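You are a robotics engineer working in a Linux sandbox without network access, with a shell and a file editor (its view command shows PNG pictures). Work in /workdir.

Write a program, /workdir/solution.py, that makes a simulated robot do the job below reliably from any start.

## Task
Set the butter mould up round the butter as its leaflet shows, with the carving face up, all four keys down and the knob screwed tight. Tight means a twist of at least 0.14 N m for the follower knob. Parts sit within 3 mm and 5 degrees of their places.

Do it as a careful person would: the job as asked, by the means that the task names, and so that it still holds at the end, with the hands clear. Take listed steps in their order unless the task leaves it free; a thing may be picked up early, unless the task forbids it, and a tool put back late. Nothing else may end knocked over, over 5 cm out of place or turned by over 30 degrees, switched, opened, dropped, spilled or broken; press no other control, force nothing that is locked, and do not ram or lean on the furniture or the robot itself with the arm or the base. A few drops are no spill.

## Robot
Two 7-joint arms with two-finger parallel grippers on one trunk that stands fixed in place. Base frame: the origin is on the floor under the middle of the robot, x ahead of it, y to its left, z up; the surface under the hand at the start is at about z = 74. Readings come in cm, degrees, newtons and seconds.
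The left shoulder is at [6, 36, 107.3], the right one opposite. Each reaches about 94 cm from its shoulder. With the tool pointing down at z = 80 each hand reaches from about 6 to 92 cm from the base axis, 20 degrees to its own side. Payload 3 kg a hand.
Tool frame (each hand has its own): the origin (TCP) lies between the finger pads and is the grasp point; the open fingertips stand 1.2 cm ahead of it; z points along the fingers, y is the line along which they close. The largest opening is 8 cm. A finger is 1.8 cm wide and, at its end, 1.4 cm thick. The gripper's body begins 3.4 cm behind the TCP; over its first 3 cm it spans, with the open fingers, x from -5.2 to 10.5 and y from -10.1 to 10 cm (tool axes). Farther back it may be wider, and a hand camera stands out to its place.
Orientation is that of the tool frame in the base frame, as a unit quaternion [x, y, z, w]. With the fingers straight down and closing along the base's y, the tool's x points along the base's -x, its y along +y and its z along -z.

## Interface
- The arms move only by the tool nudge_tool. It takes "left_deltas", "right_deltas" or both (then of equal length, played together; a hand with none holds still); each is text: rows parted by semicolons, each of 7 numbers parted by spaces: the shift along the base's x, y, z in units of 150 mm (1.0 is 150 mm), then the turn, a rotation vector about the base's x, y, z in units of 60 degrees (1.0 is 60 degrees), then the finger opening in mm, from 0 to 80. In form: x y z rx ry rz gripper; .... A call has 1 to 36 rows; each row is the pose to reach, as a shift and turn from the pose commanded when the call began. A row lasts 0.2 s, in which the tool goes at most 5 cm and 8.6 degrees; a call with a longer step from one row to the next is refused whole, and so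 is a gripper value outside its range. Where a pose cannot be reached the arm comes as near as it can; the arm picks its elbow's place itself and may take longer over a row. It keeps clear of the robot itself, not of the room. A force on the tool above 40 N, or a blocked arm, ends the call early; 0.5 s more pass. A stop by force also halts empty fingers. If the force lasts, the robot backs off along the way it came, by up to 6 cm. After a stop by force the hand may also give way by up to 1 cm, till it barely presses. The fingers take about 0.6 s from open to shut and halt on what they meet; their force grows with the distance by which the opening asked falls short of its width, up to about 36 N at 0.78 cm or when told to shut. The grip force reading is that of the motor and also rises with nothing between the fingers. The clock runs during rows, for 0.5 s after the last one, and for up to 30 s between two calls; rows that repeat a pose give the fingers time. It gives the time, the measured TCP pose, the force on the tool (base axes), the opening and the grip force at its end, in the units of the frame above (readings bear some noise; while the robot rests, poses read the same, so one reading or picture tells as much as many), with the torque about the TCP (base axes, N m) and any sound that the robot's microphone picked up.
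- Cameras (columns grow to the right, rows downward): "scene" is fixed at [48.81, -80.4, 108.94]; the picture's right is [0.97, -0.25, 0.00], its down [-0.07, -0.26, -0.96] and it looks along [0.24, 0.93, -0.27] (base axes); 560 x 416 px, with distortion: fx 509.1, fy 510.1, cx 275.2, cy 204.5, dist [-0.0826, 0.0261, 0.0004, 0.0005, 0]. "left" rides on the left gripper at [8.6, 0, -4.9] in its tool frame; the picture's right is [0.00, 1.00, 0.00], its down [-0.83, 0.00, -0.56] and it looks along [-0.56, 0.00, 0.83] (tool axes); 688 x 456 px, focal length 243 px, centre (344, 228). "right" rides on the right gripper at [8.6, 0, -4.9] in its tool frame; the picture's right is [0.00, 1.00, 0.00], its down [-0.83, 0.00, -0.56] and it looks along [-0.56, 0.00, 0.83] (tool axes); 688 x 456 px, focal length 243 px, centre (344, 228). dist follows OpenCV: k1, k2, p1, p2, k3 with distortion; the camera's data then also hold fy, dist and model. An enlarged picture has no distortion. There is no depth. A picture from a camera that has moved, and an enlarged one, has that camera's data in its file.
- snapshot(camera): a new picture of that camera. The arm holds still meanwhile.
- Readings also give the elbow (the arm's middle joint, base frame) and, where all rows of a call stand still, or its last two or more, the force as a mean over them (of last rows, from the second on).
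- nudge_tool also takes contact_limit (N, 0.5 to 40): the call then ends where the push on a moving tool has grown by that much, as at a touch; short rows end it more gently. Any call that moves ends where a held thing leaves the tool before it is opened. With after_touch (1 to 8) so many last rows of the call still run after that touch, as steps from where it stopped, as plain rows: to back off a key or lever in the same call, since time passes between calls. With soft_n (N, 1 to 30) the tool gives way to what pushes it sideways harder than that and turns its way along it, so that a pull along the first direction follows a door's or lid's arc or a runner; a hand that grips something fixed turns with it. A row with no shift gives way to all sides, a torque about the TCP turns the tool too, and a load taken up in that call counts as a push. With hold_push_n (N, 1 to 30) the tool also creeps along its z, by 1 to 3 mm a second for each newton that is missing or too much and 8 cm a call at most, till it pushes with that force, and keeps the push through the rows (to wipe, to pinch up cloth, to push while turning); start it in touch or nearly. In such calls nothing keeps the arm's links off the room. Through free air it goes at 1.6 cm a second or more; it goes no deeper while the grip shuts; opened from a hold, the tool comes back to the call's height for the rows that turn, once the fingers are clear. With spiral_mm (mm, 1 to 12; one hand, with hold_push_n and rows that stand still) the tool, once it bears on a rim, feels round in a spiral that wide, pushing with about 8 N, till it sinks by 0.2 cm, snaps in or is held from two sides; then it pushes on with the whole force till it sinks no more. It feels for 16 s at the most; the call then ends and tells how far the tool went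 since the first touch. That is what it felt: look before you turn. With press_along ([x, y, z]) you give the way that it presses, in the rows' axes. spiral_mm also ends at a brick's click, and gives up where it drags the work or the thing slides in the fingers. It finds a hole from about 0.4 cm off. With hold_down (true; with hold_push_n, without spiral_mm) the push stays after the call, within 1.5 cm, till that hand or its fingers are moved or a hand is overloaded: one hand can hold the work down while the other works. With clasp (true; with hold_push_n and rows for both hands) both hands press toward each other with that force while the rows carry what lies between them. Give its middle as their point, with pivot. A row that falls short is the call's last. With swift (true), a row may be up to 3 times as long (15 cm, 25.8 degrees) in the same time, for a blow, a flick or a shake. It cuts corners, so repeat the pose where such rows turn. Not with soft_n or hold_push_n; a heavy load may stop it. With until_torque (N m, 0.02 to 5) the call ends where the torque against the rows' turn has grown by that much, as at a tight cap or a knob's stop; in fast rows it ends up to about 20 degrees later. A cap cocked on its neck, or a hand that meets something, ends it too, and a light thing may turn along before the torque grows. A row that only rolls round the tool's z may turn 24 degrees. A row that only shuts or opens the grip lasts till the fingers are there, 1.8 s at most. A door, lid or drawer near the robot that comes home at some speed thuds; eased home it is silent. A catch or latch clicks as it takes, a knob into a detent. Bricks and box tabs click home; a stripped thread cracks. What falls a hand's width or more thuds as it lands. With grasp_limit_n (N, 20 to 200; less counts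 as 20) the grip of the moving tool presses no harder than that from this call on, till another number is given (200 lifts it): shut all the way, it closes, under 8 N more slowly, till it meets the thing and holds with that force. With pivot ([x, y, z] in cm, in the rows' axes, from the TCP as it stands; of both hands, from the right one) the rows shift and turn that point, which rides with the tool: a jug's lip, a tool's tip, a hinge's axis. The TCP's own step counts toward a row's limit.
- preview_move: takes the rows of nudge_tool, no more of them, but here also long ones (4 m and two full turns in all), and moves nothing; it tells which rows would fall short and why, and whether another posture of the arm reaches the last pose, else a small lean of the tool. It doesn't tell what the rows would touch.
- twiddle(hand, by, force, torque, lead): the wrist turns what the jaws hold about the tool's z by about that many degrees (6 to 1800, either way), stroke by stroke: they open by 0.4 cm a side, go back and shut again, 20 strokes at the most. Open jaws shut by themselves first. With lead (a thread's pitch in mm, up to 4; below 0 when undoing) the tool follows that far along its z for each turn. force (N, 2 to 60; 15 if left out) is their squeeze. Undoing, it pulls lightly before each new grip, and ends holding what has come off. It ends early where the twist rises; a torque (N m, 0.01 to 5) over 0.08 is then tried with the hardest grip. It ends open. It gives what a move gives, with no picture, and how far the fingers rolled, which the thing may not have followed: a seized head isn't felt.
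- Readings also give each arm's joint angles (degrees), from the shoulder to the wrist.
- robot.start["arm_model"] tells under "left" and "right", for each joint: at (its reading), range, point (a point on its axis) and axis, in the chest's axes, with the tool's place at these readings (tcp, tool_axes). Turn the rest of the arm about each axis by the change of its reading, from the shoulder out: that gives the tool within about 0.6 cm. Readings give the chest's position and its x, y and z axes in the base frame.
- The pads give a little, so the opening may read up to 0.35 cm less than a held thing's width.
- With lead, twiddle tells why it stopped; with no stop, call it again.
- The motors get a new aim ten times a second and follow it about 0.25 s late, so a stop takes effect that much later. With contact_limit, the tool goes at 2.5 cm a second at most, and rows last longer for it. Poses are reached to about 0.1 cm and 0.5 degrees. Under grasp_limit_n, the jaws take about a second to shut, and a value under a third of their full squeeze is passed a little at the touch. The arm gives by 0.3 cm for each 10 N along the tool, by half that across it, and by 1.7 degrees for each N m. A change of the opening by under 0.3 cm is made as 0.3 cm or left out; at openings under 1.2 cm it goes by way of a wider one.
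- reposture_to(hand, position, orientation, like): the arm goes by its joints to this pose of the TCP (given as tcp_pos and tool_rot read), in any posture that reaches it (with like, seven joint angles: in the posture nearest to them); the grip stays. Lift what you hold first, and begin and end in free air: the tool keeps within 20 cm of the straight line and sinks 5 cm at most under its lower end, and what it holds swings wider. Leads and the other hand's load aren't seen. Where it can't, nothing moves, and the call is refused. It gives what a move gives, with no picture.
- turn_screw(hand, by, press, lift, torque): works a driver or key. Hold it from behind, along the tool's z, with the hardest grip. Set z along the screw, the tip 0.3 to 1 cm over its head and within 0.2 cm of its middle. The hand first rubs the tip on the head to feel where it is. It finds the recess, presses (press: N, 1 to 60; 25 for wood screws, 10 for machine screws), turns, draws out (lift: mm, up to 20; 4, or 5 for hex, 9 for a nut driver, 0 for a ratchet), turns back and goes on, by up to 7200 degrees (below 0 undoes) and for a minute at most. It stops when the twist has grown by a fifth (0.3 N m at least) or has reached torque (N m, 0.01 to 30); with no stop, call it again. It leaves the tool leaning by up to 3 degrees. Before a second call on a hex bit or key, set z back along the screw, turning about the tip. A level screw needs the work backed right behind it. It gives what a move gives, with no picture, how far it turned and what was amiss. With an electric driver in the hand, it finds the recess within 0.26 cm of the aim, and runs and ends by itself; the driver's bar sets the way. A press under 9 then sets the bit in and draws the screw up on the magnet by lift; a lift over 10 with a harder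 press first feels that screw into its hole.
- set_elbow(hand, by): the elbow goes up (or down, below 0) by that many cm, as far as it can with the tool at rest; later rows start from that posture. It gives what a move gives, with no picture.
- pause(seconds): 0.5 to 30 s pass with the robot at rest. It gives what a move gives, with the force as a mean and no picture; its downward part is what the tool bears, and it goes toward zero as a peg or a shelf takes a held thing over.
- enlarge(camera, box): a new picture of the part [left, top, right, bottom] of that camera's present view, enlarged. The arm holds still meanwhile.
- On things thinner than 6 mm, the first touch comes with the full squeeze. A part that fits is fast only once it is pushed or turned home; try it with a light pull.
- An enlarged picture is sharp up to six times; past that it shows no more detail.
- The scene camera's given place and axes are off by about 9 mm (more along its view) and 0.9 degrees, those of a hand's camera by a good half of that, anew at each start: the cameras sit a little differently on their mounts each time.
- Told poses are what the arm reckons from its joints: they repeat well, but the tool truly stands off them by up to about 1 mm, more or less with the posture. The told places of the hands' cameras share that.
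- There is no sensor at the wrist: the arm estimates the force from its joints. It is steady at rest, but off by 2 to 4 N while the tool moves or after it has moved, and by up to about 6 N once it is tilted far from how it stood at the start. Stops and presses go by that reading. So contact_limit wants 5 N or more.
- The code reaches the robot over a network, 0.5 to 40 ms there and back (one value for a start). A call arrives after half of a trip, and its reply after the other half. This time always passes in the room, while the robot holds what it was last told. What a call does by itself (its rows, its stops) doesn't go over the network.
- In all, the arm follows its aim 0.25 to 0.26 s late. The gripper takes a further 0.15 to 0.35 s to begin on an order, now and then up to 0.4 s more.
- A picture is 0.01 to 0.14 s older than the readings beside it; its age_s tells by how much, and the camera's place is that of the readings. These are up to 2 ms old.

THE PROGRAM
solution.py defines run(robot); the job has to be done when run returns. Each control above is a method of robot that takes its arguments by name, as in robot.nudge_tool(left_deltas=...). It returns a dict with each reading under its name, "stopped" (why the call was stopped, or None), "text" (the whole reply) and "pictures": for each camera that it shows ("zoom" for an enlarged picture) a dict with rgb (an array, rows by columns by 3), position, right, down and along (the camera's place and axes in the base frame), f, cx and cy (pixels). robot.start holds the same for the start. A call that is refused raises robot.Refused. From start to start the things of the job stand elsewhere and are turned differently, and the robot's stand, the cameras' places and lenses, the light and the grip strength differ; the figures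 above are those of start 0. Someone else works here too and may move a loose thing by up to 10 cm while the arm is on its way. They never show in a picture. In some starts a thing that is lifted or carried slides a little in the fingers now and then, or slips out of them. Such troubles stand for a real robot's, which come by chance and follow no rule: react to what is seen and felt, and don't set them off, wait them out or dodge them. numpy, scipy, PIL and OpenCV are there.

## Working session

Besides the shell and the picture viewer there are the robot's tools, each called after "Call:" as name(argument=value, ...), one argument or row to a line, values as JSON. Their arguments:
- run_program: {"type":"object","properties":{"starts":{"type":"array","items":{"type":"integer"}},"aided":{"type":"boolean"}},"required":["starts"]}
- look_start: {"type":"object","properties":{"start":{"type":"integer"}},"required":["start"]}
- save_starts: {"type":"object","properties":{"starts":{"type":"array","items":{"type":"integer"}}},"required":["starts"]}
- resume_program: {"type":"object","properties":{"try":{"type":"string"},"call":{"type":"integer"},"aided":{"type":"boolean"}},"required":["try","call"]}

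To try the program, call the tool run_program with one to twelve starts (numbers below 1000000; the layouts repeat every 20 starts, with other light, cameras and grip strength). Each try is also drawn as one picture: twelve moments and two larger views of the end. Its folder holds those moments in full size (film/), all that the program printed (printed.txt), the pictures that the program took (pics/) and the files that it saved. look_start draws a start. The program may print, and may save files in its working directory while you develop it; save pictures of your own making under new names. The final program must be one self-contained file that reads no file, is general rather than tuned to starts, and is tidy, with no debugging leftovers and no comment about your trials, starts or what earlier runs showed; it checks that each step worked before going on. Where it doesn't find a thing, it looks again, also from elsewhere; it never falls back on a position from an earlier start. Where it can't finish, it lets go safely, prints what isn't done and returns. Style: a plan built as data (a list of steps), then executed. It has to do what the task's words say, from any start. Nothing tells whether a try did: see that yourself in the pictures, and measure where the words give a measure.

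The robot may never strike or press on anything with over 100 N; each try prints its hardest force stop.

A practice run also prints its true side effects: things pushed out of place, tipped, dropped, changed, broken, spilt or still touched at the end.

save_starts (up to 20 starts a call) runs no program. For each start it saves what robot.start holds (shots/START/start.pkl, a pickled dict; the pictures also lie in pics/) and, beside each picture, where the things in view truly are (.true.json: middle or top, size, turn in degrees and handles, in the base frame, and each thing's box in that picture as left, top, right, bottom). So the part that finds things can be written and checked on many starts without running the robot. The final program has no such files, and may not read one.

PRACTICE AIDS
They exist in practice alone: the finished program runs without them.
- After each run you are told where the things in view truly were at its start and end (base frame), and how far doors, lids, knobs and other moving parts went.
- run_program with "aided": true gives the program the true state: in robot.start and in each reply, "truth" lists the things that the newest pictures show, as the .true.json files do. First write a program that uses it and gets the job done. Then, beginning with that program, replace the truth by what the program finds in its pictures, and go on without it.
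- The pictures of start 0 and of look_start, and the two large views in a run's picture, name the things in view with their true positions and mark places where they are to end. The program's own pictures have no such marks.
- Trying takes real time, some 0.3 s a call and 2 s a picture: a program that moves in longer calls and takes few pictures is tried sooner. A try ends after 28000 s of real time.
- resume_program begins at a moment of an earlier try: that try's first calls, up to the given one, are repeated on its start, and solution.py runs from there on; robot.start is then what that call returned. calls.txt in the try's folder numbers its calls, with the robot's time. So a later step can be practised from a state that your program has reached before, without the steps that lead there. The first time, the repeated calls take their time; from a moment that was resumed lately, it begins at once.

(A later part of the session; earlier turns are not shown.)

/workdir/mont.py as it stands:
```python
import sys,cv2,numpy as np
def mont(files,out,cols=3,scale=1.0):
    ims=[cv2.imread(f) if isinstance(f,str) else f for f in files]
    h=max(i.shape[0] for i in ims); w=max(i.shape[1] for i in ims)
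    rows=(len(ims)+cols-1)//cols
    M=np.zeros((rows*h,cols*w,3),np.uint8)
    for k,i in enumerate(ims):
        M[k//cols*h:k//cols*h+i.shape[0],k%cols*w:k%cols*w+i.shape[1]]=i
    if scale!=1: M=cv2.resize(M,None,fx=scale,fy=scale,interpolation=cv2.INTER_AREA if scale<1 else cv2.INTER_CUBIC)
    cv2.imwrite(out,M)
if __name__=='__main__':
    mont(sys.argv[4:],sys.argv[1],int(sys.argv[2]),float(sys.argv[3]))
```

```bash
cd /workdir; cat src/f_bench.py
```

```text
# ---------------------------------------------------------------- keeping track of things

SURE = 0.68
WORK_AREA = np.array([66.0, 0.0, TABLE])


class Bench:
    """The two hands, and all that is known of the things on the table."""

    def __init__(self, robot):
        readings = dict(robot.start)
        self.hands = [Hand(robot, name, readings) for name in ("left", "right")]
        self.things = []

    def other(self, hand):
        return self.hands[hand is self.hands[0]]

    def all(self, kind):
        return [t for t in self.things if t.kind == kind]

    def besides(self, thing):
        return [t for t in self.things if t is not thing and t not in thing.riders]

    def carrier(self, part):
        return next((t for t in self.things if part in t.riders), None)

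    def loosen(self, part):
        if self.carrier(part):
            self.carrier(part).riders.remove(part)

    # ------------------------------------------------ getting about

    def travel(self, hand, T):
        """Goes to T by way of a level above everything on the table, with the other hand out of the way."""
        self.park(self.other(hand))
        self.cross(hand, T)

    def cross(self, hand, T):
        tops = [apply(t.T, t.shape.corners)[:, 2].max() for t in self.things if t.kind != "leaflet" and t is not hand.held]
        hang = max(P[2, 3] - lowest(hand.bodies(P)) for P in [hand.aim] + hand.way(hand.aim, T))
        level = max(tops + [TABLE + 10]) + 2.0 + hang
        start, end = [shifted(P, max(0.0, level - P[2, 3]) * Z) for P in (hand.aim, T)]
        hand.go(start, end, pace=3.0 if hand.held else 4.0)
        if end[2, 3] > T[2, 3] and hand.feel(T):
            raise Trouble(f"the {hand.name} hand met something on its way down")

    def park(self, hand):
        if not hand.is_parked:
            self.cross(hand, hand.parking)

    def view(self, hand, *things):
        points = np.vstack([t.centre + corners(*[t.shape.radius * 0.7 + 1.5] * 3) for t in things]) if things else None
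        return hand.view(self.other(hand), points)

    def look_at(self, point, distance, turn=0, slant=22, hand=None):
        """Brings a camera to where it sees the point, turned that far from the line from its shoulder."""
        hand = hand or min(self.hands, key=lambda h: (h.held is not None, size(point - h.shoulder)))
        out = (point - hand.shoulder) * [1, 1, 0]
        heading = np.degrees(np.arctan2(out[1], out[0])) - turn * hand.side
        changes = itertools.product(range(-16, 60, 2), (0, 6, 12, 18), (0, 30, -30, 60))
        tools = (viewpoint(point - short * unit(out), distance, heading - more * hand.side, slant - steeper)
                 for short, steeper, more in sorted(changes, key=lambda change: np.abs(change) @ [1, 0.5, 0.2]))
        tool = next((T for T in tools if hand.reaches(T, 2.0)), None)
        if tool is None:
            raise Trouble("no camera can be brought there")
        hand.open_if_empty()
        self.travel(hand, tool)
        return hand

    # ------------------------------------------------ finding

    def overviews(self, turn=0):
        views = []
        for hand in self.hands:
            hand.open_if_empty()
            self.cross(hand, viewpoint(WORK_AREA + 27 * hand.side * Y, 46, -turn * hand.side, 10 if turn == 0 else 22))
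        for hand in self.hands:
            views.append(self.view(hand))
        return views

    def best_in(self, views, kind, others, middle=None, reach=(32, 36)):
        """The thing of that kind that agrees best with all the views, and how sure it is."""
        found = []
        for view in views[:4]:
            around = middle if middle is not None else np.r_[WORK_AREA[0] + 28 * (kind == "leaflet"), 0.6 * view.eye[1]]
            results = search(view, kind, around, reach, others)[:2]
            if kind == "rack":
                results = [(settle([view], rack, others), rack) for _, bare in results for rack in filled_racks(bare)]
            found += results
        found.sort(key=lambda result: -result[0])
        if len(views) > 1 and views[0].mount.known:
            found = [(settle(views, thing, others), thing) for _, thing in found[:5]]
        return max(found, key=lambda result: result[0], default=(0.0, None))

    def find(self, kinds, views=()):
        """Adds a thing of each kind to what is known, looking from other sides while one is missing; returns the last views."""
        for turn in (0, 40, -40, 0):
            views = views or self.overviews(turn)
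            for kind in kinds:
                if not self.all(kind):
                    sureness, thing = self.best_in(views, kind, self.things)
                    if sureness > (0.55 if kind in FITTINGS else SURE):
                        self.things += [thing] + thing.riders
                    elif kind == "rack":
                        break
            missing = [kind for kind in kinds if not self.all(kind) and kind not in ("board", "leaflet")]
            if not missing:
                return views
            views = ()
        raise Trouble("not found: " + ", ".join(missing))

    def survey(self):
        """Works out how the hands' cameras truly sit, and finds everything."""
        self.things = []
        overviews = self.find(["rack", "sole", "board"])
        views = [self.calibrate(hand, overview) for hand, overview in zip(self.hands, overviews)]
        views = [view for pair in zip(*views) for view in pair]
        self.things = [t for t in self.things if t.kind != "board" or settle(views, t, self.things) > 0.6]
        self.find(["board", "plate", "butter", "follower", "knob", "leaflet"], views)

    def calibrate(self, hand, overview):
        sole, views = self.all("sole")[0], [overview]
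        for _ in range(3):
            for turn, slant in ((0, 25), (80, 30), (170, 12)):
                views.append(self.view(self.look_at(sole.centre, 27, turn, slant, hand)))
            priors = {t: on_table(t, 1.0) for t in self.things if t.kind in FITTINGS[:3]}
            fit(views, priors, self.things, (1.2, 0.8) + COARSE, calibrate=True)
            if all(share_found(*fit([v], {t: Prior(t.T, 1e-3, 1e-3) for t in priors}, self.things, (0.1,)).values()) > 0.55
                   for v in views[-3:]):
                hand.mount.known = True
                return views
            hand.mount.error, hand.mount.known, views = np.zeros(6), False, []
            for thing in priors:
                self.relocate(thing)
        raise Trouble(f"the {hand.name} camera's pictures do not agree")

    def confirm(self, view, thing, earlier=()):
        """Refits a thing near where it was, along with earlier views of it; returns whether it is still there."""
        carrier = self.carrier(thing) or thing
        before = carrier.T
        prior = on_table(carrier, 0.5) if carrier.kind in FITTINGS else Prior(before, 0.5, 4.0)
        support = fit([view], {carrier: prior}, self.things, (0.5, 0.3) + FINE[1:])
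        there = share_found(*support.values()) > 0.55 and (thing is carrier or support[thing][0] > 0.45 * support[thing][1])
        if not there or earlier:
            there = there and (not earlier or size(step_between(before, carrier.T) / np.repeat([0.5, 5.0], 3)) < 1)
            carrier.move_to(before)
        if there and earlier:
            fit([view] + list(earlier), {carrier: prior}, self.things)
        return there

    def examine(self, thing, turns=(0, 90)):
        """Looks closely at a thing from two sides; returns those views if it is there."""
        views = [self.view(self.look_at(thing.centre, 16 + thing.shape.radius, turn, 28), thing) for turn in turns]
        before = thing.T
        if refine(views, thing, self.things) > SURE:
            return views
        thing.move_to(before)
        return None

    def relocate(self, thing):
        """Looks for a thing that is not where it was: first near there, then all over the table."""
        carrier = self.carrier(thing)
        if carrier:
            self.relocate(carrier)
            if self.confirm(self.view(self.look_at(thing.centre, 24), thing), thing):
                return []
            self.loosen(thing)
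        others, last = self.besides(thing), thing.centre
        for near, turn in ((True, 0), (True, 90), (False, 0), (True, 170), (False, 40)):
            if near:
                views = [self.view(self.look_at(last * [1, 1, 0] + TABLE * Z, 22 + thing.shape.radius, turn, 12))]
                sureness, found = self.best_in(views, thing.kind, others, last, (16, 16))
            else:
                sureness, found = self.best_in(self.overviews(turn), thing.kind, others)
            if sureness > 0.55:
                thing.move_to(min((found.T @ S for S in HALF_TURN), key=lambda T: size(step_between(T, thing.T)[3:])))
                views = self.examine(thing, (turn, turn + 90 if turn < 90 else turn - 90))
                if views:
                    return views
        raise Trouble(f"the {thing.kind} cannot be found")


def filled_racks(bare):
    """The rack with its parts in their slots, both ways round."""
    for S in HALF_TURN:
        rack = Thing("rack", bare.T @ S)
        rack.riders = [Thing(kind, rack.T @ slot) for kind, slots in RACK_SLOTS.items() for slot in slots]
        yield rack
```

```bash
cd /workdir; cat src/g_job.py src/h_run.py
```

```text
# ---------------------------------------------------------------- the job

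# The stations through which each part goes home, as shifts from its place; y counts outward.
STATIONS = {"end": [(0, 0, 4.0), (0, 0, 1.5), (0, 0, -0.12)],
            "plate": [(0, 0, 9.0), (0, 0, 7.2), (0, 0, 0.8), (0, 0, -0.08)],
            "butter": [(0, 0, 7.5), (0, 0, 1.0), (0, 0, 0)],
            "side": [(0, 4.8, 8.0), (0, 4.8, 1.0), (0, 4.2, 0.08), (0, -0.1, 0.08)],
            "key": [(0, 0, 6.0), (0, 0, 3.3), (0, 0, -0.15)],
            "follower": [(0, 0, 4.0), (0, 0, 1.8), (0, 0, -0.05)],
            "knob": [(0, 0, 3.3), (0, 0, 1.4), (0, 0, 0.2)]}
REACH = 78.5
BUTTER_GRIP_N = 5.0
KNOB_TORQUE_NM = 0.22


class Job(Bench):
    def __init__(self, robot):
        super().__init__(robot)
        self.robot, self.fitted, self.done = robot, {}, set()

    @property
    def sole(self):
        return self.all("sole")[0]

    def target(self, kind, number):
        place = PLACES[kind][number]
        stations = [np.multiply(shift, (1, np.sign(place[1, 3]), 1)) for shift in STATIONS[kind]]
        base = {"knob": ("follower", 0), "key": ("end", number // 2)}.get(kind)
        if base:
            return Target(self.fitted[base], inv(PLACES[base[0]][base[1]]) @ place, stations)
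        return Target(self.sole, place, stations)

    # ------------------------------------------------ the sole

    def overreach(self, T):
        """How far the farthest place on a sole at T lies beyond easy reach of the hand that serves it."""
        left, right = self.hands
        spots = [(left, p) for p in apply(T, np.r_[corners(7.9, 4.9, 0), corners(0, 8.5, 0)])] + [(right, T[:3, 3])]
        return max(size((p - hand.shoulder)[:2]) for hand, p in spots) - REACH

    def free_slide(self, obstacles):
        """The shortest slide of the sole into reach that keeps it off the obstacles, or None."""
        sole, options = self.sole, []
        room = min(0.6, clearance(bodies([sole]), obstacles) - 0.1)
        for direction in circle(1, 0, 72):
            slides = [d * direction for d in np.arange(1.0, 32.0)]
            ends = [i for i, slide in enumerate(slides) if self.overreach(shifted(sole.T, slide)) < -0.7]
            if ends:
                gaps = [clearance([(sole.shape, shifted(sole.T, slide))], obstacles, 4.0) for slide in slides[ends[0]::-2]]
                if min(gaps) > room:
                    options.append((ends[0] - 2 * gaps[0], slides[ends[0]]))
        return min(options, key=lambda option: option[0])[1] if options else None

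    def bring_sole_near(self):
        """Slides the sole over the table, with two fingertips in its recess, until all its places are in reach."""
        sole = self.sole
        for _ in range(4):
            if self.overreach(sole.T) < 0.5:
                return
            slide = self.free_slide(bodies(self.besides(sole)))
            if slide is None:
                slide = self.free_slide(bodies([t for t in self.besides(sole) if t.kind in FITTINGS]))
            if slide is None:
                raise Trouble("the sole is out of reach and hemmed in")
            way = slide @ sole.T[:3, :3]
            by_wall = way / max(abs(way[0]) / 4.3, abs(way[1]) / 1.9)
            presses = [(hand, pose(by_wall + 3.75 * Z, rot(Z, yaw) @ DOWN @ rot(Y, pitch)))
                       for pitch in (0, -15, 15, -30, 30) for yaw in (90, -90)
                       for hand in sorted(self.hands, key=lambda h: size(sole.p - h.shoulder))]
            hand, press = next(((h, P) for h, P in presses if h.reaches(sole.T @ P) and h.reaches(shifted(sole.T @ P, slide))), (None, None))
            if hand is None:
                raise Trouble("the sole is out of reach")
            hand.opening = 5.0
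            self.travel(hand, shifted(sole.T @ press, 10 * Z))
            if self.confirm(self.view(hand), sole):
                hand.feel(shifted(sole.T @ press, 1.5 * Z), shifted(sole.T @ press, -0.1 * Z))
                hand.follow(hand.way(hand.aim, shifted(hand.aim, slide + 0.6 * unit(slide)), 0.5), hold_push_n=13)
                hand.aim = hand.tool
                sole.move_to(shifted(sole.T, (hand.tool - sole.T @ press)[:3, 3] * [1, 1, 0] - 0.5 * unit(slide)))
                hand.go(shifted(hand.aim, 14 * Z))
                if settle([self.view(hand)], sole, self.things) > SURE:
                    continue
            self.relocate(sole)
        raise Trouble("the sole does not slide into reach")

    # ------------------------------------------------ picking up

    def choose_pick(self, part, target):
        obstacles = bodies(self.besides(part))
        if part.kind == "knob":
            level = square_to(np.cross(Z, part.T[:3, 2]) + 0.05 * part.T[:3, 0], part.T[:3, 2])
            part.T = pose(part.p, np.c_[level, np.cross(part.T[:3, 2], level), part.T[:3, 2]])
        fitting, others = list(grasps(part.kind, True)), list(grasps(part.kind, False))
        options = [picks(self.hands, part, obstacles, fitting, lambda hand, grasp: target.turned_for(hand, part, grasp, obstacles)),
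                   picks(self.hands, part, obstacles, others, lambda hand, grasp: handover(hand, grasp, self.other(hand), part, target, obstacles)),
                   picks(self.hands, part, obstacles, fitting + others, lambda hand, grasp: True)]
        if tilt_of(part.T) < 30 and part.kind in ("plate", "butter", "follower"):
            del options[1]
        return next(itertools.chain(*options), (None, None))

    def draw_nearer(self, part):
        """Hooks the fingertips behind a part that is hard to reach and slides it in; returns whether that could be tried."""
        for hand, opening, tools in hooks(self.hands, part, self.besides(part)):
            hand.opening = opening
            self.travel(hand, backed(tools[0], APPROACH + 2))
            if hand.reach_in(tools[0]):
                hand.feel(*tools[1:], pace=0.3)
                part.T = shifted(part.T, (hand.tool - tools[0])[:3, 3] * [1, 1, 0.5])
                hand.feel(shifted(hand.aim, 0.8 * unit((tools[0] - tools[-1])[:3, 3] * [1, 1, 0])))
            hand.feel(backed(hand.aim, APPROACH))
            return True
        return False

    def come_over(self, part, target):
        """Brings a hand to just short of the part, looking at it on the way; returns the hand and its grasp."""
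        views = [] if self.carrier(part) else self.examine(part) or self.relocate(part)
        for _ in range(6):
            hand, grasp = self.choose_pick(part, target)
            if (not grasp or part.kind == "butter" and abs(grasp.roll) > 4) and not self.carrier(part) and self.draw_nearer(part):
                views = self.examine(part) or self.relocate(part)
                continue
            if not grasp:
                raise Trouble(f"the {part.kind} lies where no hand can take it")
            hand.opening = grasp.opening
            self.travel(hand, shifted(backed(grasp.tool(part.T), APPROACH), 7 * Z))
            if self.confirm(self.view(hand, part), part, views):
                if hand.feel(backed(grasp.tool(part.T), APPROACH)):
                    raise Trouble(f"something is in the way to the {part.kind}")
                if self.confirm(self.view(hand, part), part, views):
                    if hand.reaches(grasp.tool(part.T), -0.3) and opening_for(grasp, part.T, part, bodies(self.besides(part))):
                        return hand, grasp
                    continue
            views = self.relocate(part)
        raise Trouble(f"no grasp on the {part.kind} holds up")

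    def close_on(self, hand, part, grasp):
        """Goes in, shuts the fingers and checks that the part is between them."""
        tool = grasp.tool(part.T)
        if not hand.reach_in(backed(tool, 2.5), tool):
            raise Trouble(f"the fingers met something at the {part.kind}")
        if part.kind == "butter":
            hand.grip_gently(grasp.span, BUTTER_GRIP_N)
        else:
            hand.grip(0)
        if not grasp.width - 0.45 < hand.gap < max(grasp.width, grasp.span) + 0.25:
            raise Trouble(f"the fingers missed the {part.kind}")
        self.loosen(part)
        hand.held, hand.hold, hand.width = part, inv(hand.tool) @ part.T, grasp.width

    def pick(self, part, target):
        hand, grasp = self.come_over(part, target)
        self.close_on(hand, part, grasp)
        drawn_out = shifted(hand.aim, target.way_out(part))
        if hand.feel(drawn_out, shifted(drawn_out, 2.0 * Z), limit=18):
            raise Trouble(f"the {part.kind} does not come free")
        hand.go(shifted(hand.aim, 6.0 * Z), pace=2.0)
        self.measure_hold(hand, self.view(hand, part), [inv(grasp.T), hand.hold])
        return hand

    def measure_hold(self, hand, view, guesses=()):
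        """Sees how the part lies in the fingers, which it may have slid in or left."""
        if hand.has_lost_hold:
            raise Trouble(f"the {hand.held.kind} has slipped out")
        part, others, tool, results = Thing(hand.held.kind, hand.held.T), self.besides(hand.held), hand.tool, []
        if part.kind == "butter" and hand.width > 5:
            part.shape = SQUEEZED_BUTTER
        if part.shape.weights[view.edge_points(part, others)].sum() < 25:
            return
        guesses = list(guesses) or [hand.hold]
        slid = [pose((x, 0, z), rot(Y, pitch)) @ guesses[0]
                for pitch in (0, -15, 15, -30, 30) for x, z in ((0, 0.6), (-0.8, 0), (0.8, 0))]
        for holds, tolerances in ((guesses, FINE), (slid, COARSE[1:])):
            for hold in holds:
                part.T = tool @ hold
                prior = Prior(part.T, (0.4, 0.15, 0.4), (8.0 if part.kind == "butter" else 1.5, 6.0, 2.0), tool[:3, :3])
                results.append((share_found(fit([view], {part: prior}, others, tolerances)[part]), part.T))
            share, T = max(results, key=lambda result: result[0])
            if share > 0.6:
                break
        if share < 0.35:
            raise Trouble(f"the {part.kind} cannot be made out in the fingers")
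        hand.held.T, hand.hold = T, inv(tool) @ T

    def pass_on(self, giver, target):
        """Hands the part over, so that the other hand holds it as it has to be fitted; returns that hand, or None."""
        part, taker = giver.held, self.other(giver)
        given = Grasp(inv(giver.hold), giver.width, 0)
        plan = handover(giver, given, taker, part, target, bodies(self.besides(part)))
        if not plan:
            return None
        taken, meeting = plan
        self.travel(giver, meeting @ given.T)
        taker.opening = taken.opening
        self.cross(taker, backed(taken.tool(part.T), 10))
        self.measure_hold(giver, self.view(giver, part))
        if taker.feel(backed(taken.tool(part.T), APPROACH)) or not self.confirm(self.view(taker, part), part):
            raise Trouble(f"the {part.kind} is not where the {taker.name} hand expects it")
        giver.hold = inv(giver.tool) @ part.T
        self.close_on(taker, part, taken)
        giver.held = None
        giver.grip(giver.width + 1.0)
        giver.feel(backed(giver.aim, 4.0))
        giver.go(backed(giver.aim, 10.0))
        self.park(giver)
        self.measure_hold(taker, self.view(taker, part), [inv(taken.T)])
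        return taker

    def put_down(self, hand):
        """Lays the held part on a free spot of the table."""
        spot = spot_for(hand, hand.held, hand.hold, bodies(self.besides(hand.held)))
        if spot is None:
            raise Trouble(f"there is no room to lay the {hand.held.kind} down")
        tool = spot @ inv(hand.hold)
        self.travel(hand, shifted(tool, 1.5 * Z))
        hand.feel(shifted(tool, -0.3 * Z), limit=5, pace=0.15)
        self.let_go(hand)

    # ------------------------------------------------ fitting

    def measure(self, hand, target):
        """Sees the held part and its base in one picture, where enough of them shows."""
        view = self.view(hand, hand.held) if hand.held.shape.radius < 4 else self.view(hand)
        self.measure_hold(hand, view)
        if sum(t.shape.weights[view.edge_points(t, self.things)].sum() for t in [self.sole] + self.sole.riders) > 100:
            if not self.confirm(view, self.sole):
                raise Trouble("the mould is not where it was")
            if target.base is not self.sole:
                fit([view], {target.base: seated(target.base)}, self.things)

    def advance(self, hand, target, here, there):
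        """Takes the held part to the next station; where it lands on a rim it is drawn back and tried a little aside."""
        inward = unit(there - here)
        across = np.cross(X, inward)
        gently = dict(limit=6 if hand.held.kind in ("butter", "knob") else 9, pace=0.25 if there is target.stations[-1] else 0.5)
        for aside in (0 * X, 0 * X, 0.12 * across, -0.12 * across, 0.12 * X, -0.12 * X):
            hand.feel(*[target.pose(shift + aside) @ inv(hand.hold) for shift in (here, there)], **gently)
            self.measure(hand, target)
            reached = apply(inv(target.base.T), hand.held.p) - target.place[:3, 3]
            if min(there @ inward, 0) - reached @ inward < (0.16 if there is target.stations[-1] else 0.4):
                return
            hand.feel(target.pose(here) @ inv(hand.hold), limit=15)
            self.measure(hand, target)
        raise Trouble(f"the {hand.held.kind} does not go home")

    def bring_in(self, hand, target):
        """Takes the held part through its stations, correcting at each."""
        self.travel(hand, target.pose(target.stations[0]) @ inv(hand.hold))
        self.measure(hand, target)
        stations = target.stations[:-1] if hand.held.kind == "knob" else target.stations
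        for here, there in zip(stations, stations[1:]):
            try:
                self.advance(hand, target, here, there)
            except Trouble:
                if not hand.has_lost_hold:
                    hand.feel(target.pose(here) @ inv(hand.hold), limit=15)
                raise

    def screw_down(self, hand, target):
        """Sets the knob on the follower's stud and turns it until the twist has risen to that of a tight knob."""
        hand.feel(*[target.pose(shift) @ inv(hand.hold) for shift in target.stations[-2:]], limit=5, pace=0.12)
        hand.held, lean = None, lean_and_yaw(hand.aim)[0]
        on_head = apply(target.pose(), (0, 0, 3.45))
        for _ in range(12):
            reply = self.robot.twiddle(hand=hand.name, by=450, force=20, torque=KNOB_TORQUE_NM, lead=1.3)
            stopped = hand.take_in(reply)["stopped"]
            hand.aim, hand.opening = hand.tool, hand.gap
            if stopped and "torque asked for" in stopped:
                return
            hand.feel(tool_at(on_head, lean_and_yaw(hand.aim)[1], lean))
        raise Trouble("the knob does not come tight")

    def let_go(self, hand):
        hand.held = None
        hand.grip(max(hand.opening, hand.width + 0.9))
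        hand.feel(backed(hand.aim, 2.5))
        hand.go(shifted(hand.aim, 4.0 * Z))

    def misfit(self, views, part, target):
        """How far a part is seen to lie from its place; a turn, or edges that are missing, count as a distance."""
        goal = part.T = target.pose()
        support = fit(views, {part: Prior(goal, (0.3, 0.3, 0.005 if part.kind == "butter" else 0.3), 2.0)}, self.things)[part]
        middle = size(part.centre - apply(goal, part.shape.centre))
        return max(middle, 0.06 * size(step_between(goal, part.T)[3:]), 0.6 - 0.7 * share_found(support))

    def take(self, part, target):
        """Gets the part into a hand that can fit it; returns that hand and the target as it suits the hand."""
        hand = next((hand for hand in self.hands if hand.held is part), None)
        for _ in range(5):
            hand = hand or self.pick(part, target)
            turned = target.turned_for(hand, part, Grasp(inv(hand.hold), hand.width, 0), bodies(self.besides(part)), -0.2)
            if turned and hand.hold[2, 2] < (-0.99 if part.kind == "knob" else -0.7):
                return hand, turned
            hand = self.pass_on(hand, target) or self.put_down(hand)
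        raise Trouble(f"the {part.kind} cannot be brought to its place")

    def fit_part(self, kind, number):
        for hand in self.hands:
            if hand.held and hand.held.kind != kind:
                self.put_down(hand)
        part, target = self.next_part(kind), self.target(kind, number)
        for allowed in (0.17, 0.22, 0.27) if kind == "butter" else (0.27,):
            hand, turned = self.take(part, target)
            self.bring_in(hand, turned)
            if kind == "knob":
                self.screw_down(hand, turned)
            self.let_go(hand)
            views = [self.view(hand, part)]
            self.confirm(views[0], self.sole)
            if self.misfit(views, part, target) < allowed:
                break
            views = self.look_over()
            if self.misfit(views, part, target) < allowed:
                break
        else:
            raise Trouble(f"the {kind} is not in its place")
        if kind in RACK_SLOTS:
            part.T = target.pose()
            fit(views, {part: seated(part)}, self.things)
        self.sole.riders.append(part)
        self.fitted[kind, number] = part

    def next_part(self, kind):
        """A part of that kind that is not fitted yet, a loose one first."""
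        spare = [t for t in self.all(kind) if t not in self.fitted.values()]
        return min(spare, key=lambda t: self.carrier(t) is not None)

    # ------------------------------------------------ checking and recovering

    def look_over(self):
        return self.examine(self.sole) or self.relocate(self.sole)

    def inspect(self):
        """Looks the mould over; a part that is plainly off its place has to be fitted again."""
        views = self.look_over()
        for (kind, number), part in list(self.fitted.items()):
            before = part.T
            in_sight = sum(part.shape.weights[view.edge_points(part, self.things)].sum() for view in views) > 50
            if in_sight and self.misfit(views, part, Target(self.sole, PLACES[kind][number], [])) > 0.4:
                del self.fitted[kind, number]
                self.done.discard(("fit_part", kind, number))
                self.loosen(part)
            else:
                part.T = before

    def withdraw(self, hand):
        """Brings a hand out of whatever it was at and up to its parking place."""
        if hand.held and hand.has_lost_hold:
            lost, hand.held = hand.held, None
            lost.T = resting(lost.shape, lost.T[:3, :3], np.r_[lost.centre[:2], TABLE])
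        hand.aim = hand.tool
        if not hand.held and not hand.is_parked:
            hand.grip(max(hand.opening, min(hand.gap + 1.1, 8.0)) if hand.opening < hand.gap else hand.opening)
            hand.feel(backed(hand.aim, 3.0), limit=15)
        try:
            self.park(hand)
        except Trouble:
            hand.feel(shifted(hand.aim, 6.0 * Z), limit=15)
            hand.unwind()

    def recover(self):
        for hand in sorted(self.hands, key=lambda hand: hand.held is not None):
            self.withdraw(hand)
        if ("survey",) in self.done:
            self.inspect()
            if self.overreach(self.sole.T) > 0.5 and ("plate", 0) not in self.fitted:
                self.done.discard(("bring_sole_near",))

    def stand_clear(self):
        """Lays down whatever is still held, and parks both hands."""
        for hand in self.hands:
            with contextlib.suppress(Trouble, self.robot.Refused):
                self.withdraw(hand)
        for hand in self.hands:
            with contextlib.suppress(Trouble, self.robot.Refused):
                if hand.held:
                    self.put_down(hand)
                    self.park(hand)


PLAN = [("survey",), ("bring_sole_near",),
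        ("fit_part", "end", 0), ("fit_part", "end", 1),
        ("fit_part", "plate", 0),
        ("fit_part", "butter", 0),
        ("fit_part", "side", 0), ("fit_part", "side", 1),
        ("fit_part", "key", 0), ("fit_part", "key", 1), ("fit_part", "key", 2), ("fit_part", "key", 3),
        ("fit_part", "follower", 0),
        ("fit_part", "knob", 0),
        ("inspect",)]
ATTEMPTS = 5


def words_for(step):
    return " ".join(str(word) for word in step).replace("_", " ")


def run(robot):
    """Always does the first step of the plan that is not done, so that a step that came undone is taken up again."""
    job, attempts, troubled = Job(robot), collections.Counter(), False
    while (left := [step for step in PLAN if step not in job.done]) and attempts[left[0]] < ATTEMPTS:
        step = left[0]
        try:
            if troubled:
                job.recover()
                troubled = False
            else:
                attempts[step] += 1
                getattr(job, step[0])(*step[1:])
                job.done.add(step)
        except (Trouble, robot.Refused) as trouble:
            print(f"{words_for(step)}: {trouble}")
            attempts[step] += troubled
            troubled = True
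    job.stand_clear()
    print("Not done: " + "; ".join(map(words_for, left)) if left else "The mould is set up.")
```

```bash
cd /workdir; ls runs; cat dev/lg.sh; cat dev/show.py; cat dev/resume.py; cat dev/ed.py; cat dev/vt.py; ls runs/019_start42 runs/019_start42/film | head -40
```

```text
002_start1
003_start0
004_start0
005_start0
006_start0
007_start0
007_start1
007_start2
007_start3
007_start4
007_start5
007_start6
007_start7
007_start8
007_start9
008_start11
009_start11
010_start0
011_start0
012_start0
013_start3
014_start13
015_start0
016_start13
017_start13
018_start21
018_start22
018_start27
019_start41
019_start42
019_start52
019_start54
020_start41
021_start41
022_start41
023_start41
024_start41
025_start41
026_start41
027_start41
028_start41
029_start42
030_start42
031_start42
032_start41
033_start41
034_start41
035_start41
#!/bin/bash
# usage: lg.sh RUN 'from pattern' [maxlines]
f=$(ls -d /workdir/runs/$1*/log.txt|head -1)
awk -v p="$2" 'index($0,p){s=1} s' $f | grep -v '^  File\|^    [a-z_]*[=(.: ].*[)a-z]$\|^ *[~^]*$' | sed -E 's/ +/ /g; s/\[ /[/g; s/ \]/]/g; s/0\.( |\])/0\1/g; s/([ \[-])0\./\1./g' | cut -c1-${W:-200} | head -${3:-70}
# usage: show.py RUN n[b|r][:x0,y0,x1,y1] ...  -> v/show.png  (b: before, r: raw)
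exec(open('/workdir/dev/vt.py').read())
import re
specs=[re.match(r'(\d+)([br]?)(?::(.*))?',a).groups() for a in sys.argv[2:]]
vs=load_run(sys.argv[1],[int(s[0]) for s in specs]); ims=[]
for n,m,box_ in specs:
    v=vs[int(n)]; th=[] if m=='r' else v.before if m=='b' else v.after
    sc=1
    if box_: b=[int(x) for x in box_.split(',')]; sc=min(688/(b[2]-b[0]),456/(b[3]-b[1]))
    im=draw(v,th,sc)
    if box_: im=im[int(b[1]*sc):int(b[3]*sc),int(b[0]*sc):int(b[2]*sc)]
    c=np.zeros((456,688,3),np.uint8); im=im[:456,:688]; c[:im.shape[0],:im.shape[1]]=im
    cv2.putText(c,n+m,(5,20),0,0.7,(0,255,255),2); ims.append(c)
while len(ims)%2 and len(ims)>1: ims.append(0*ims[0])
cv2.imwrite('/workdir/v/show.png',np.vstack([np.hstack(ims[i:i+2]) for i in range(0,len(ims),2)]))
# usage: resume.py RUN VIEW  -> v/res.py (append after hooks): state after that view
exec(open('/workdir/dev/vt.py').read())
import base64,re
run,n=sys.argv[1],int(sys.argv[2]); vs=load_run(run); start=int(re.search(r'start(\d+)',glob.glob('/workdir/runs/%s*'%run)[0]).group(1))
mounts={v.log['hand']:v.mount.error for k,v in sorted(vs.items()) if k<=n}
st=Fake(start%20).start
d=dict(things=vs[n].log['after'],mounts=mounts,start={k:st[k] for k in('arm_model','chest position','chest axes')},pics={h:{k:(v if k!='rgb' else None) for k,v in st['pictures'][h].items()} for h in('left','right')})
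open('/workdir/v/res.py','w').write('''
import base64
_S=pickle.loads(base64.b64decode(%r))
def survey(self):
    self.things=[Thing(k,T) for k,T in _S['things']]
    for h in self.hands: h.mount.error=_S['mounts'][h.name]; h.mount.known=True
    for k,Ps in PLACES.items():
        for i,P in enumerate(Ps):
            for t in self.all(k):
                if size(t.p-(self.sole.T@P)[:3,3])<0.6: self.fitted[k,i]=t; self.sole.riders.append(t); PLAN.remove(('fit_part',k,i))
    r=self.all('rack')[0]
    r.riders=[t for k,Ps in RACK_SLOTS.items() for P in Ps for t in self.all(k) if size(t.p-(r.T@P)[:3,3])<0.6]
Job.survey=survey
_run2=run
def run(robot):
    robot.start.update(_S['start']); robot.start['pictures']={h:dict(p,rgb=np.zeros((456,688,3))) for h,p in _S['pics'].items()}
    _run2(robot)
'''%base64.b64encode(pickle.dumps(d)))
def sub(path,old,new):
    path=__import__('glob').glob('/workdir/src/%s_*.py'%path)[0] if len(path)==1 else path
    s=open(path).read(); assert s.count(old)==1,(path,old,s.count(old)); open(path,'w').write(s.replace(old,new))
def between(path,a,b,new):
    path=__import__('glob').glob('/workdir/src/%s_*.py'%path)[0] if len(path)==1 else path
    s=open(path).read(); assert s.count(a)==1,(path,a,s.count(a)); i=s.index(a); j=s.index(b,i+1) if b else len(s); open(path,'w').write(s[:i]+new+s[j:])
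import sys,pickle,time,glob
sys.path.insert(0,'/workdir')
for f in sorted(glob.glob('/workdir/src/[a-g]_*.py')): exec(compile(open(f).read(),f,'exec'))
from mont import mont
np.set_printoptions(precision=3,suppress=True,linewidth=170)
KIND={'mould sole':'sole','mould end':'end','mould side':'side','mould key':'key','carved print plate':'plate','butter block':'butter','mould follower':'follower','follower knob':'knob','mould rack':'rack','mould parts board':'board','mould leaflet':'leaflet'}
TR=pickle.load(open('/workdir/truths.pkl','rb'))
def true_things(lst):
    out=[]
    for t in lst:
        if t['name'] in KIND:
            c=t['centre']; out.append(Thing(KIND[t['name']],flat(c[0],c[1],c[2]-t['size'][2]/2,t['yaw'])))
            out[-1].tilt=t['tilt']
    return out
def draw(v,things,scale=1,others=(),gain=1.0):
    im=cv2.resize(np.clip(255*(v.rgb[...,::-1]/255.)**(1/gain),0,255).astype(np.uint8),None,fx=scale,fy=scale,interpolation=cv2.INTER_CUBIC)
    for t in things:
        i=v.edge_points(t,list(things)+list(others))
        for p in v.project(apply(t.T,t.shape.points[i])):
            q=(p+0.5)*scale-0.5
            cv2.circle(im,(int(q[0]*16),int(q[1]*16)),14,(0,255,0),-1,cv2.LINE_AA,4)
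    return im
def load_views(path,mounts):
    out=[]
    for l in pickle.load(open(path,'rb')):
        h=l['cam']
        if h=='scene': continue
        v=View(l['pic'],mounts[h],fingers(pose(*l['poses'][h]),l['gaps'][h])); v.tag=l['tag']; v.hand=h; v.log=l; out.append(v)
    return out

def start_views(s):
    d=pickle.load(open(f'/workdir/shots/{s}/start.pkl','rb'))
    return [View(d['pictures'][h],Mount(),fingers(pose(d[h+'_tcp_pos'],Rotation.from_quat(d[h+'_tool_rot']).as_matrix()),8)) for h in('left','right')]

def load_log(path,mounts=None):
    mounts=mounts or {'left':Mount(),'right':Mount()}
    out=[]
    for l in pickle.load(open(path,'rb')):
        T=l['told']; pic=dict(right=T[:3,0],down=T[:3,1],along=T[:3,2],position=T[:3,3],f=l['f'],cx=l['middle'][0]+0.5,cy=l['middle'][1]+0.5,rgb=l['rgb'])
        v=View(pic,mounts[l['hand']],fingers(l['tool'],l['gap'])+gripper(l['otool'],l['ogap'])); v.tag=l['tag']; v.hand=l['hand']; v.log=l; out.append(v)
    return out

def load_run(run,which=None):
    """views of a dev run: v.before / v.after are lists of Things"""
    path=glob.glob('/workdir/runs/%s*/log.pkl'%run)[0]; out={}
    with open(path,'rb') as f:
        while True:
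            try: l=pickle.load(f)
            except EOFError: break
            if which is not None and l['tag'] not in which: continue
            T=l['told']; m=Mount(); m.error=l['mount']; m.known=bool(np.any(m.error))
            pic=dict(right=T[:3,0],down=T[:3,1],along=T[:3,2],position=T[:3,3],f=l['f'],cx=l['middle'][0]+0.5,cy=l['middle'][1]+0.5,rgb=cv2.imdecode(l['rgb'],1))
            v=View(pic,m,fingers(l['tool'],l['gap'])+gripper(l['otool'],l['ogap'])); v.log=l; v.n=l['tag']
            v.before=[Thing(k,T) for k,T in l['before']]; v.after=[Thing(k,T) for k,T in l['after']]; out[l['tag']]=v
    return out

class Fake:
    def __init__(s,n=0): s.start=pickle.load(open(f'/workdir/shots/{n}/start.pkl','rb'))
def job_from(things,n=0):
    j=Job(Fake(n)); j.things=things; return j
runs/019_start42:
calls.txt
film
film.png
log.pkl
log.txt
pics
printed.txt
solution.py

runs/019_start42/film:
00_0s.png
01_34s.png
02_89s.png
03_108s.png
04_143s.png
05_182s.png
06_240s.png
07_299s.png
08_378s.png
09_449s.png
10_562s.png
11_676s.png
```

```bash
cd /workdir; grep -n -i -E "fit_part key|!!|\* " runs/019_start42/log.txt | cut -c1-220 | tail -30; awk '/fit_part key 0/{f=1} f' runs/019_start42/log.txt | cut -c1-210 | head -50
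```

```text
137: > fit_part key 0 call 178 t 348.6
142:     * left [66.36 18.77 87.87] F [2.4, 0.1, 0.1] gap 0.0 17.7 ['stopped in row 4 (left hand): the held thing left the tool']
143:  !! fit_part the left hand stopped in row 4 (left hand): the held thing left the tool; the commanded pose is now the measured one
156:    !! relocate the sole cannot be found
168:    !! relocate the sole cannot be found
180:    !! relocate the sole cannot be found
192:    !! relocate the sole cannot be found
 > fit_part key 0 call 178 t 348.6
  choose_pick key@[66.37 18.81 77.23]/-92/t0 [left,G(p[0.  0.  5.4] z[ 0.  0. -1.] y[1. 0. 0.] w2.2 r-4 o4.6499999999999915)] J[  54.12    7.1    33.08 -172.61] 
  confirm v61 True key@[66.37 18.76 77.19]/-92/t0 step[ 0.01 -0.05 -0.03  0.03  0.   -0.08] rac 31/33 key 53/58 key 52/58 key 53/58 key 52/58 true[ 0.13 -0.06  0.01] 
  confirm v62 True key@[66.36 18.74 77.24]/-92/t0 step[-0.01 -0.01  0.05  0.02  0.02  0.05] rac 24/25 key 53/58 key 55/61 key 54/59 key 38/43 true[ 0.14 -0.04 -0.04] 
  grip left 0.00 gap 2.16 N 22.0 
     * left [66.36 18.77 87.87] F [2.4, 0.1, 0.1] gap 0.0 17.7 ['stopped in row 4 (left hand): the held thing left the tool']
  !! fit_part the left hand stopped in row 4 (left hand): the held thing left the tool; the commanded pose is now the measured one
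 > recover call 186 t 364.9
  grip left 0.00 gap 0.00 N 17.3 
  > inspect call 190 t 373.5
   examine None sole@[63.88 -0.35 75.44]/80/t0 sol 217/297 end 199/276 end 194/251 but 54/77 sid 225/288 sid 214/285 true[ 0.02 -0.05 -0.04] (6s)
   > relocate sole@[63.88 -0.35 75.44]/80/t0 call 194 t 381.1
    best_in sole 0.50 sole@[59.07  2.92 75.4 ]/79/t0 
    best_in sole 0.48 sole@[72.02  1.56 75.39]/88/t0 
    best_in sole 0.51 sole@[63.8  -0.37 75.38]/80/t0 (3s)
    best_in sole 0.55 sole@[69.02 -1.39 75.44]/80/t0 
    examine None sole@[69.02 -1.39 75.44]/80/t0 sol 68/313 end 59/263 end 72/297 pla 1/9 but 6/82 sid 113/347 sid 41/254 true[-5.12  0.99 -0.04] (6s)
    best_in sole 0.66 sole@[63.84 -0.42 75.36]/80/t0 (3s)
    examine None sole@[63.84 -0.42 75.36]/80/t0 sol 183/300 end 189/267 end 197/261 pla 18/24 but 76/105 sid 250/304 sid 190/277 true[0.06 0.02 0.04] (6s)
    !! relocate the sole cannot be found
 > recover call 219 t 442.6
  grip right 8.00 gap 7.99 N 0.1 
  > inspect call 222 t 456.0
   examine None sole@[63.84 -0.42 75.36]/80/t0 sol 208/297 end 195/277 end 198/251 but 53/77 sid 226/303 sid 228/302 true[0.06 0.02 0.04] (6s)
   > relocate sole@[63.84 -0.42 75.36]/80/t0 call 226 t 462.4
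    best_in sole 0.41 sole@[65.02  5.05 75.4 ]/165/t0 
    best_in sole 0.48 sole@[71.19 -1.84 75.41]/79/t0 
    best_in sole 0.49 sole@[63.79 -0.38 75.36]/80/t0 (3s)
    best_in sole 0.54 sole@[69.03 -1.41 75.43]/80/t0 
    best_in sole 0.67 sole@[63.83 -0.4  75.35]/80/t0 (3s)
    examine None sole@[63.83 -0.4  75.35]/80/t0 sol 187/300 end 182/267 end 199/261 pla 20/24 but 77/105 sid 250/304 sid 188/277 true[ 0.07 -0.    0.05] (6s)
    !! relocate the sole cannot be found
 > recover call 247 t 515.3
  grip right 8.00 gap 7.99 N 0.1 
  > inspect call 250 t 528.8
   examine None sole@[63.83 -0.4  75.35]/80/t0 sol 198/297 end 197/277 end 195/251 but 56/78 sid 232/287 sid 209/286 true[ 0.07 -0.    0.05] (6s)
   > relocate sole@[63.83 -0.4  75.35]/80/t0 call 254 t 535.2
    best_in sole 0.49 sole@[59.04  2.9  75.4 ]/80/t0 
    best_in sole 0.48 sole@[72.07  1.62 75.41]/89/t0 
    best_in sole 0.51 sole@[63.79 -0.39 75.35]/80/t0 (3s)
    best_in sole 0.52 sole@[71.19 -1.81 75.42]/80/t0 
    best_in sole 0.65 sole@[63.84 -0.38 75.34]/80/t0 
    examine None sole@[63.84 -0.38 75.34]/80/t0 sol 192/300 end 179/267 end 195/261 pla 21/24 but 79/105 sid 244/304 sid 180/277 true[ 0.06 -0.02  0.06] (6s)
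    !! relocate the sole cannot be found
 > recover call 275 t 589.2
  grip right 8.00 gap 7.99 N 0.1 
  > inspect call 278 t 602.5
   examine None sole@[63.84 -0.38 75.34]/80/t0 sol 201/297 end 198/277 end 203/251 but 53/77 sid 220/288 sid 219/286 true[ 0.06 -0.02  0.06] (6s)
   > relocate sole@[63.84 -0.38 75.34]/80/t0 call 282 t 609.1
    best_in sole 0.43 sole@[64.89  6.3  75.4 ]/170/t0 
```

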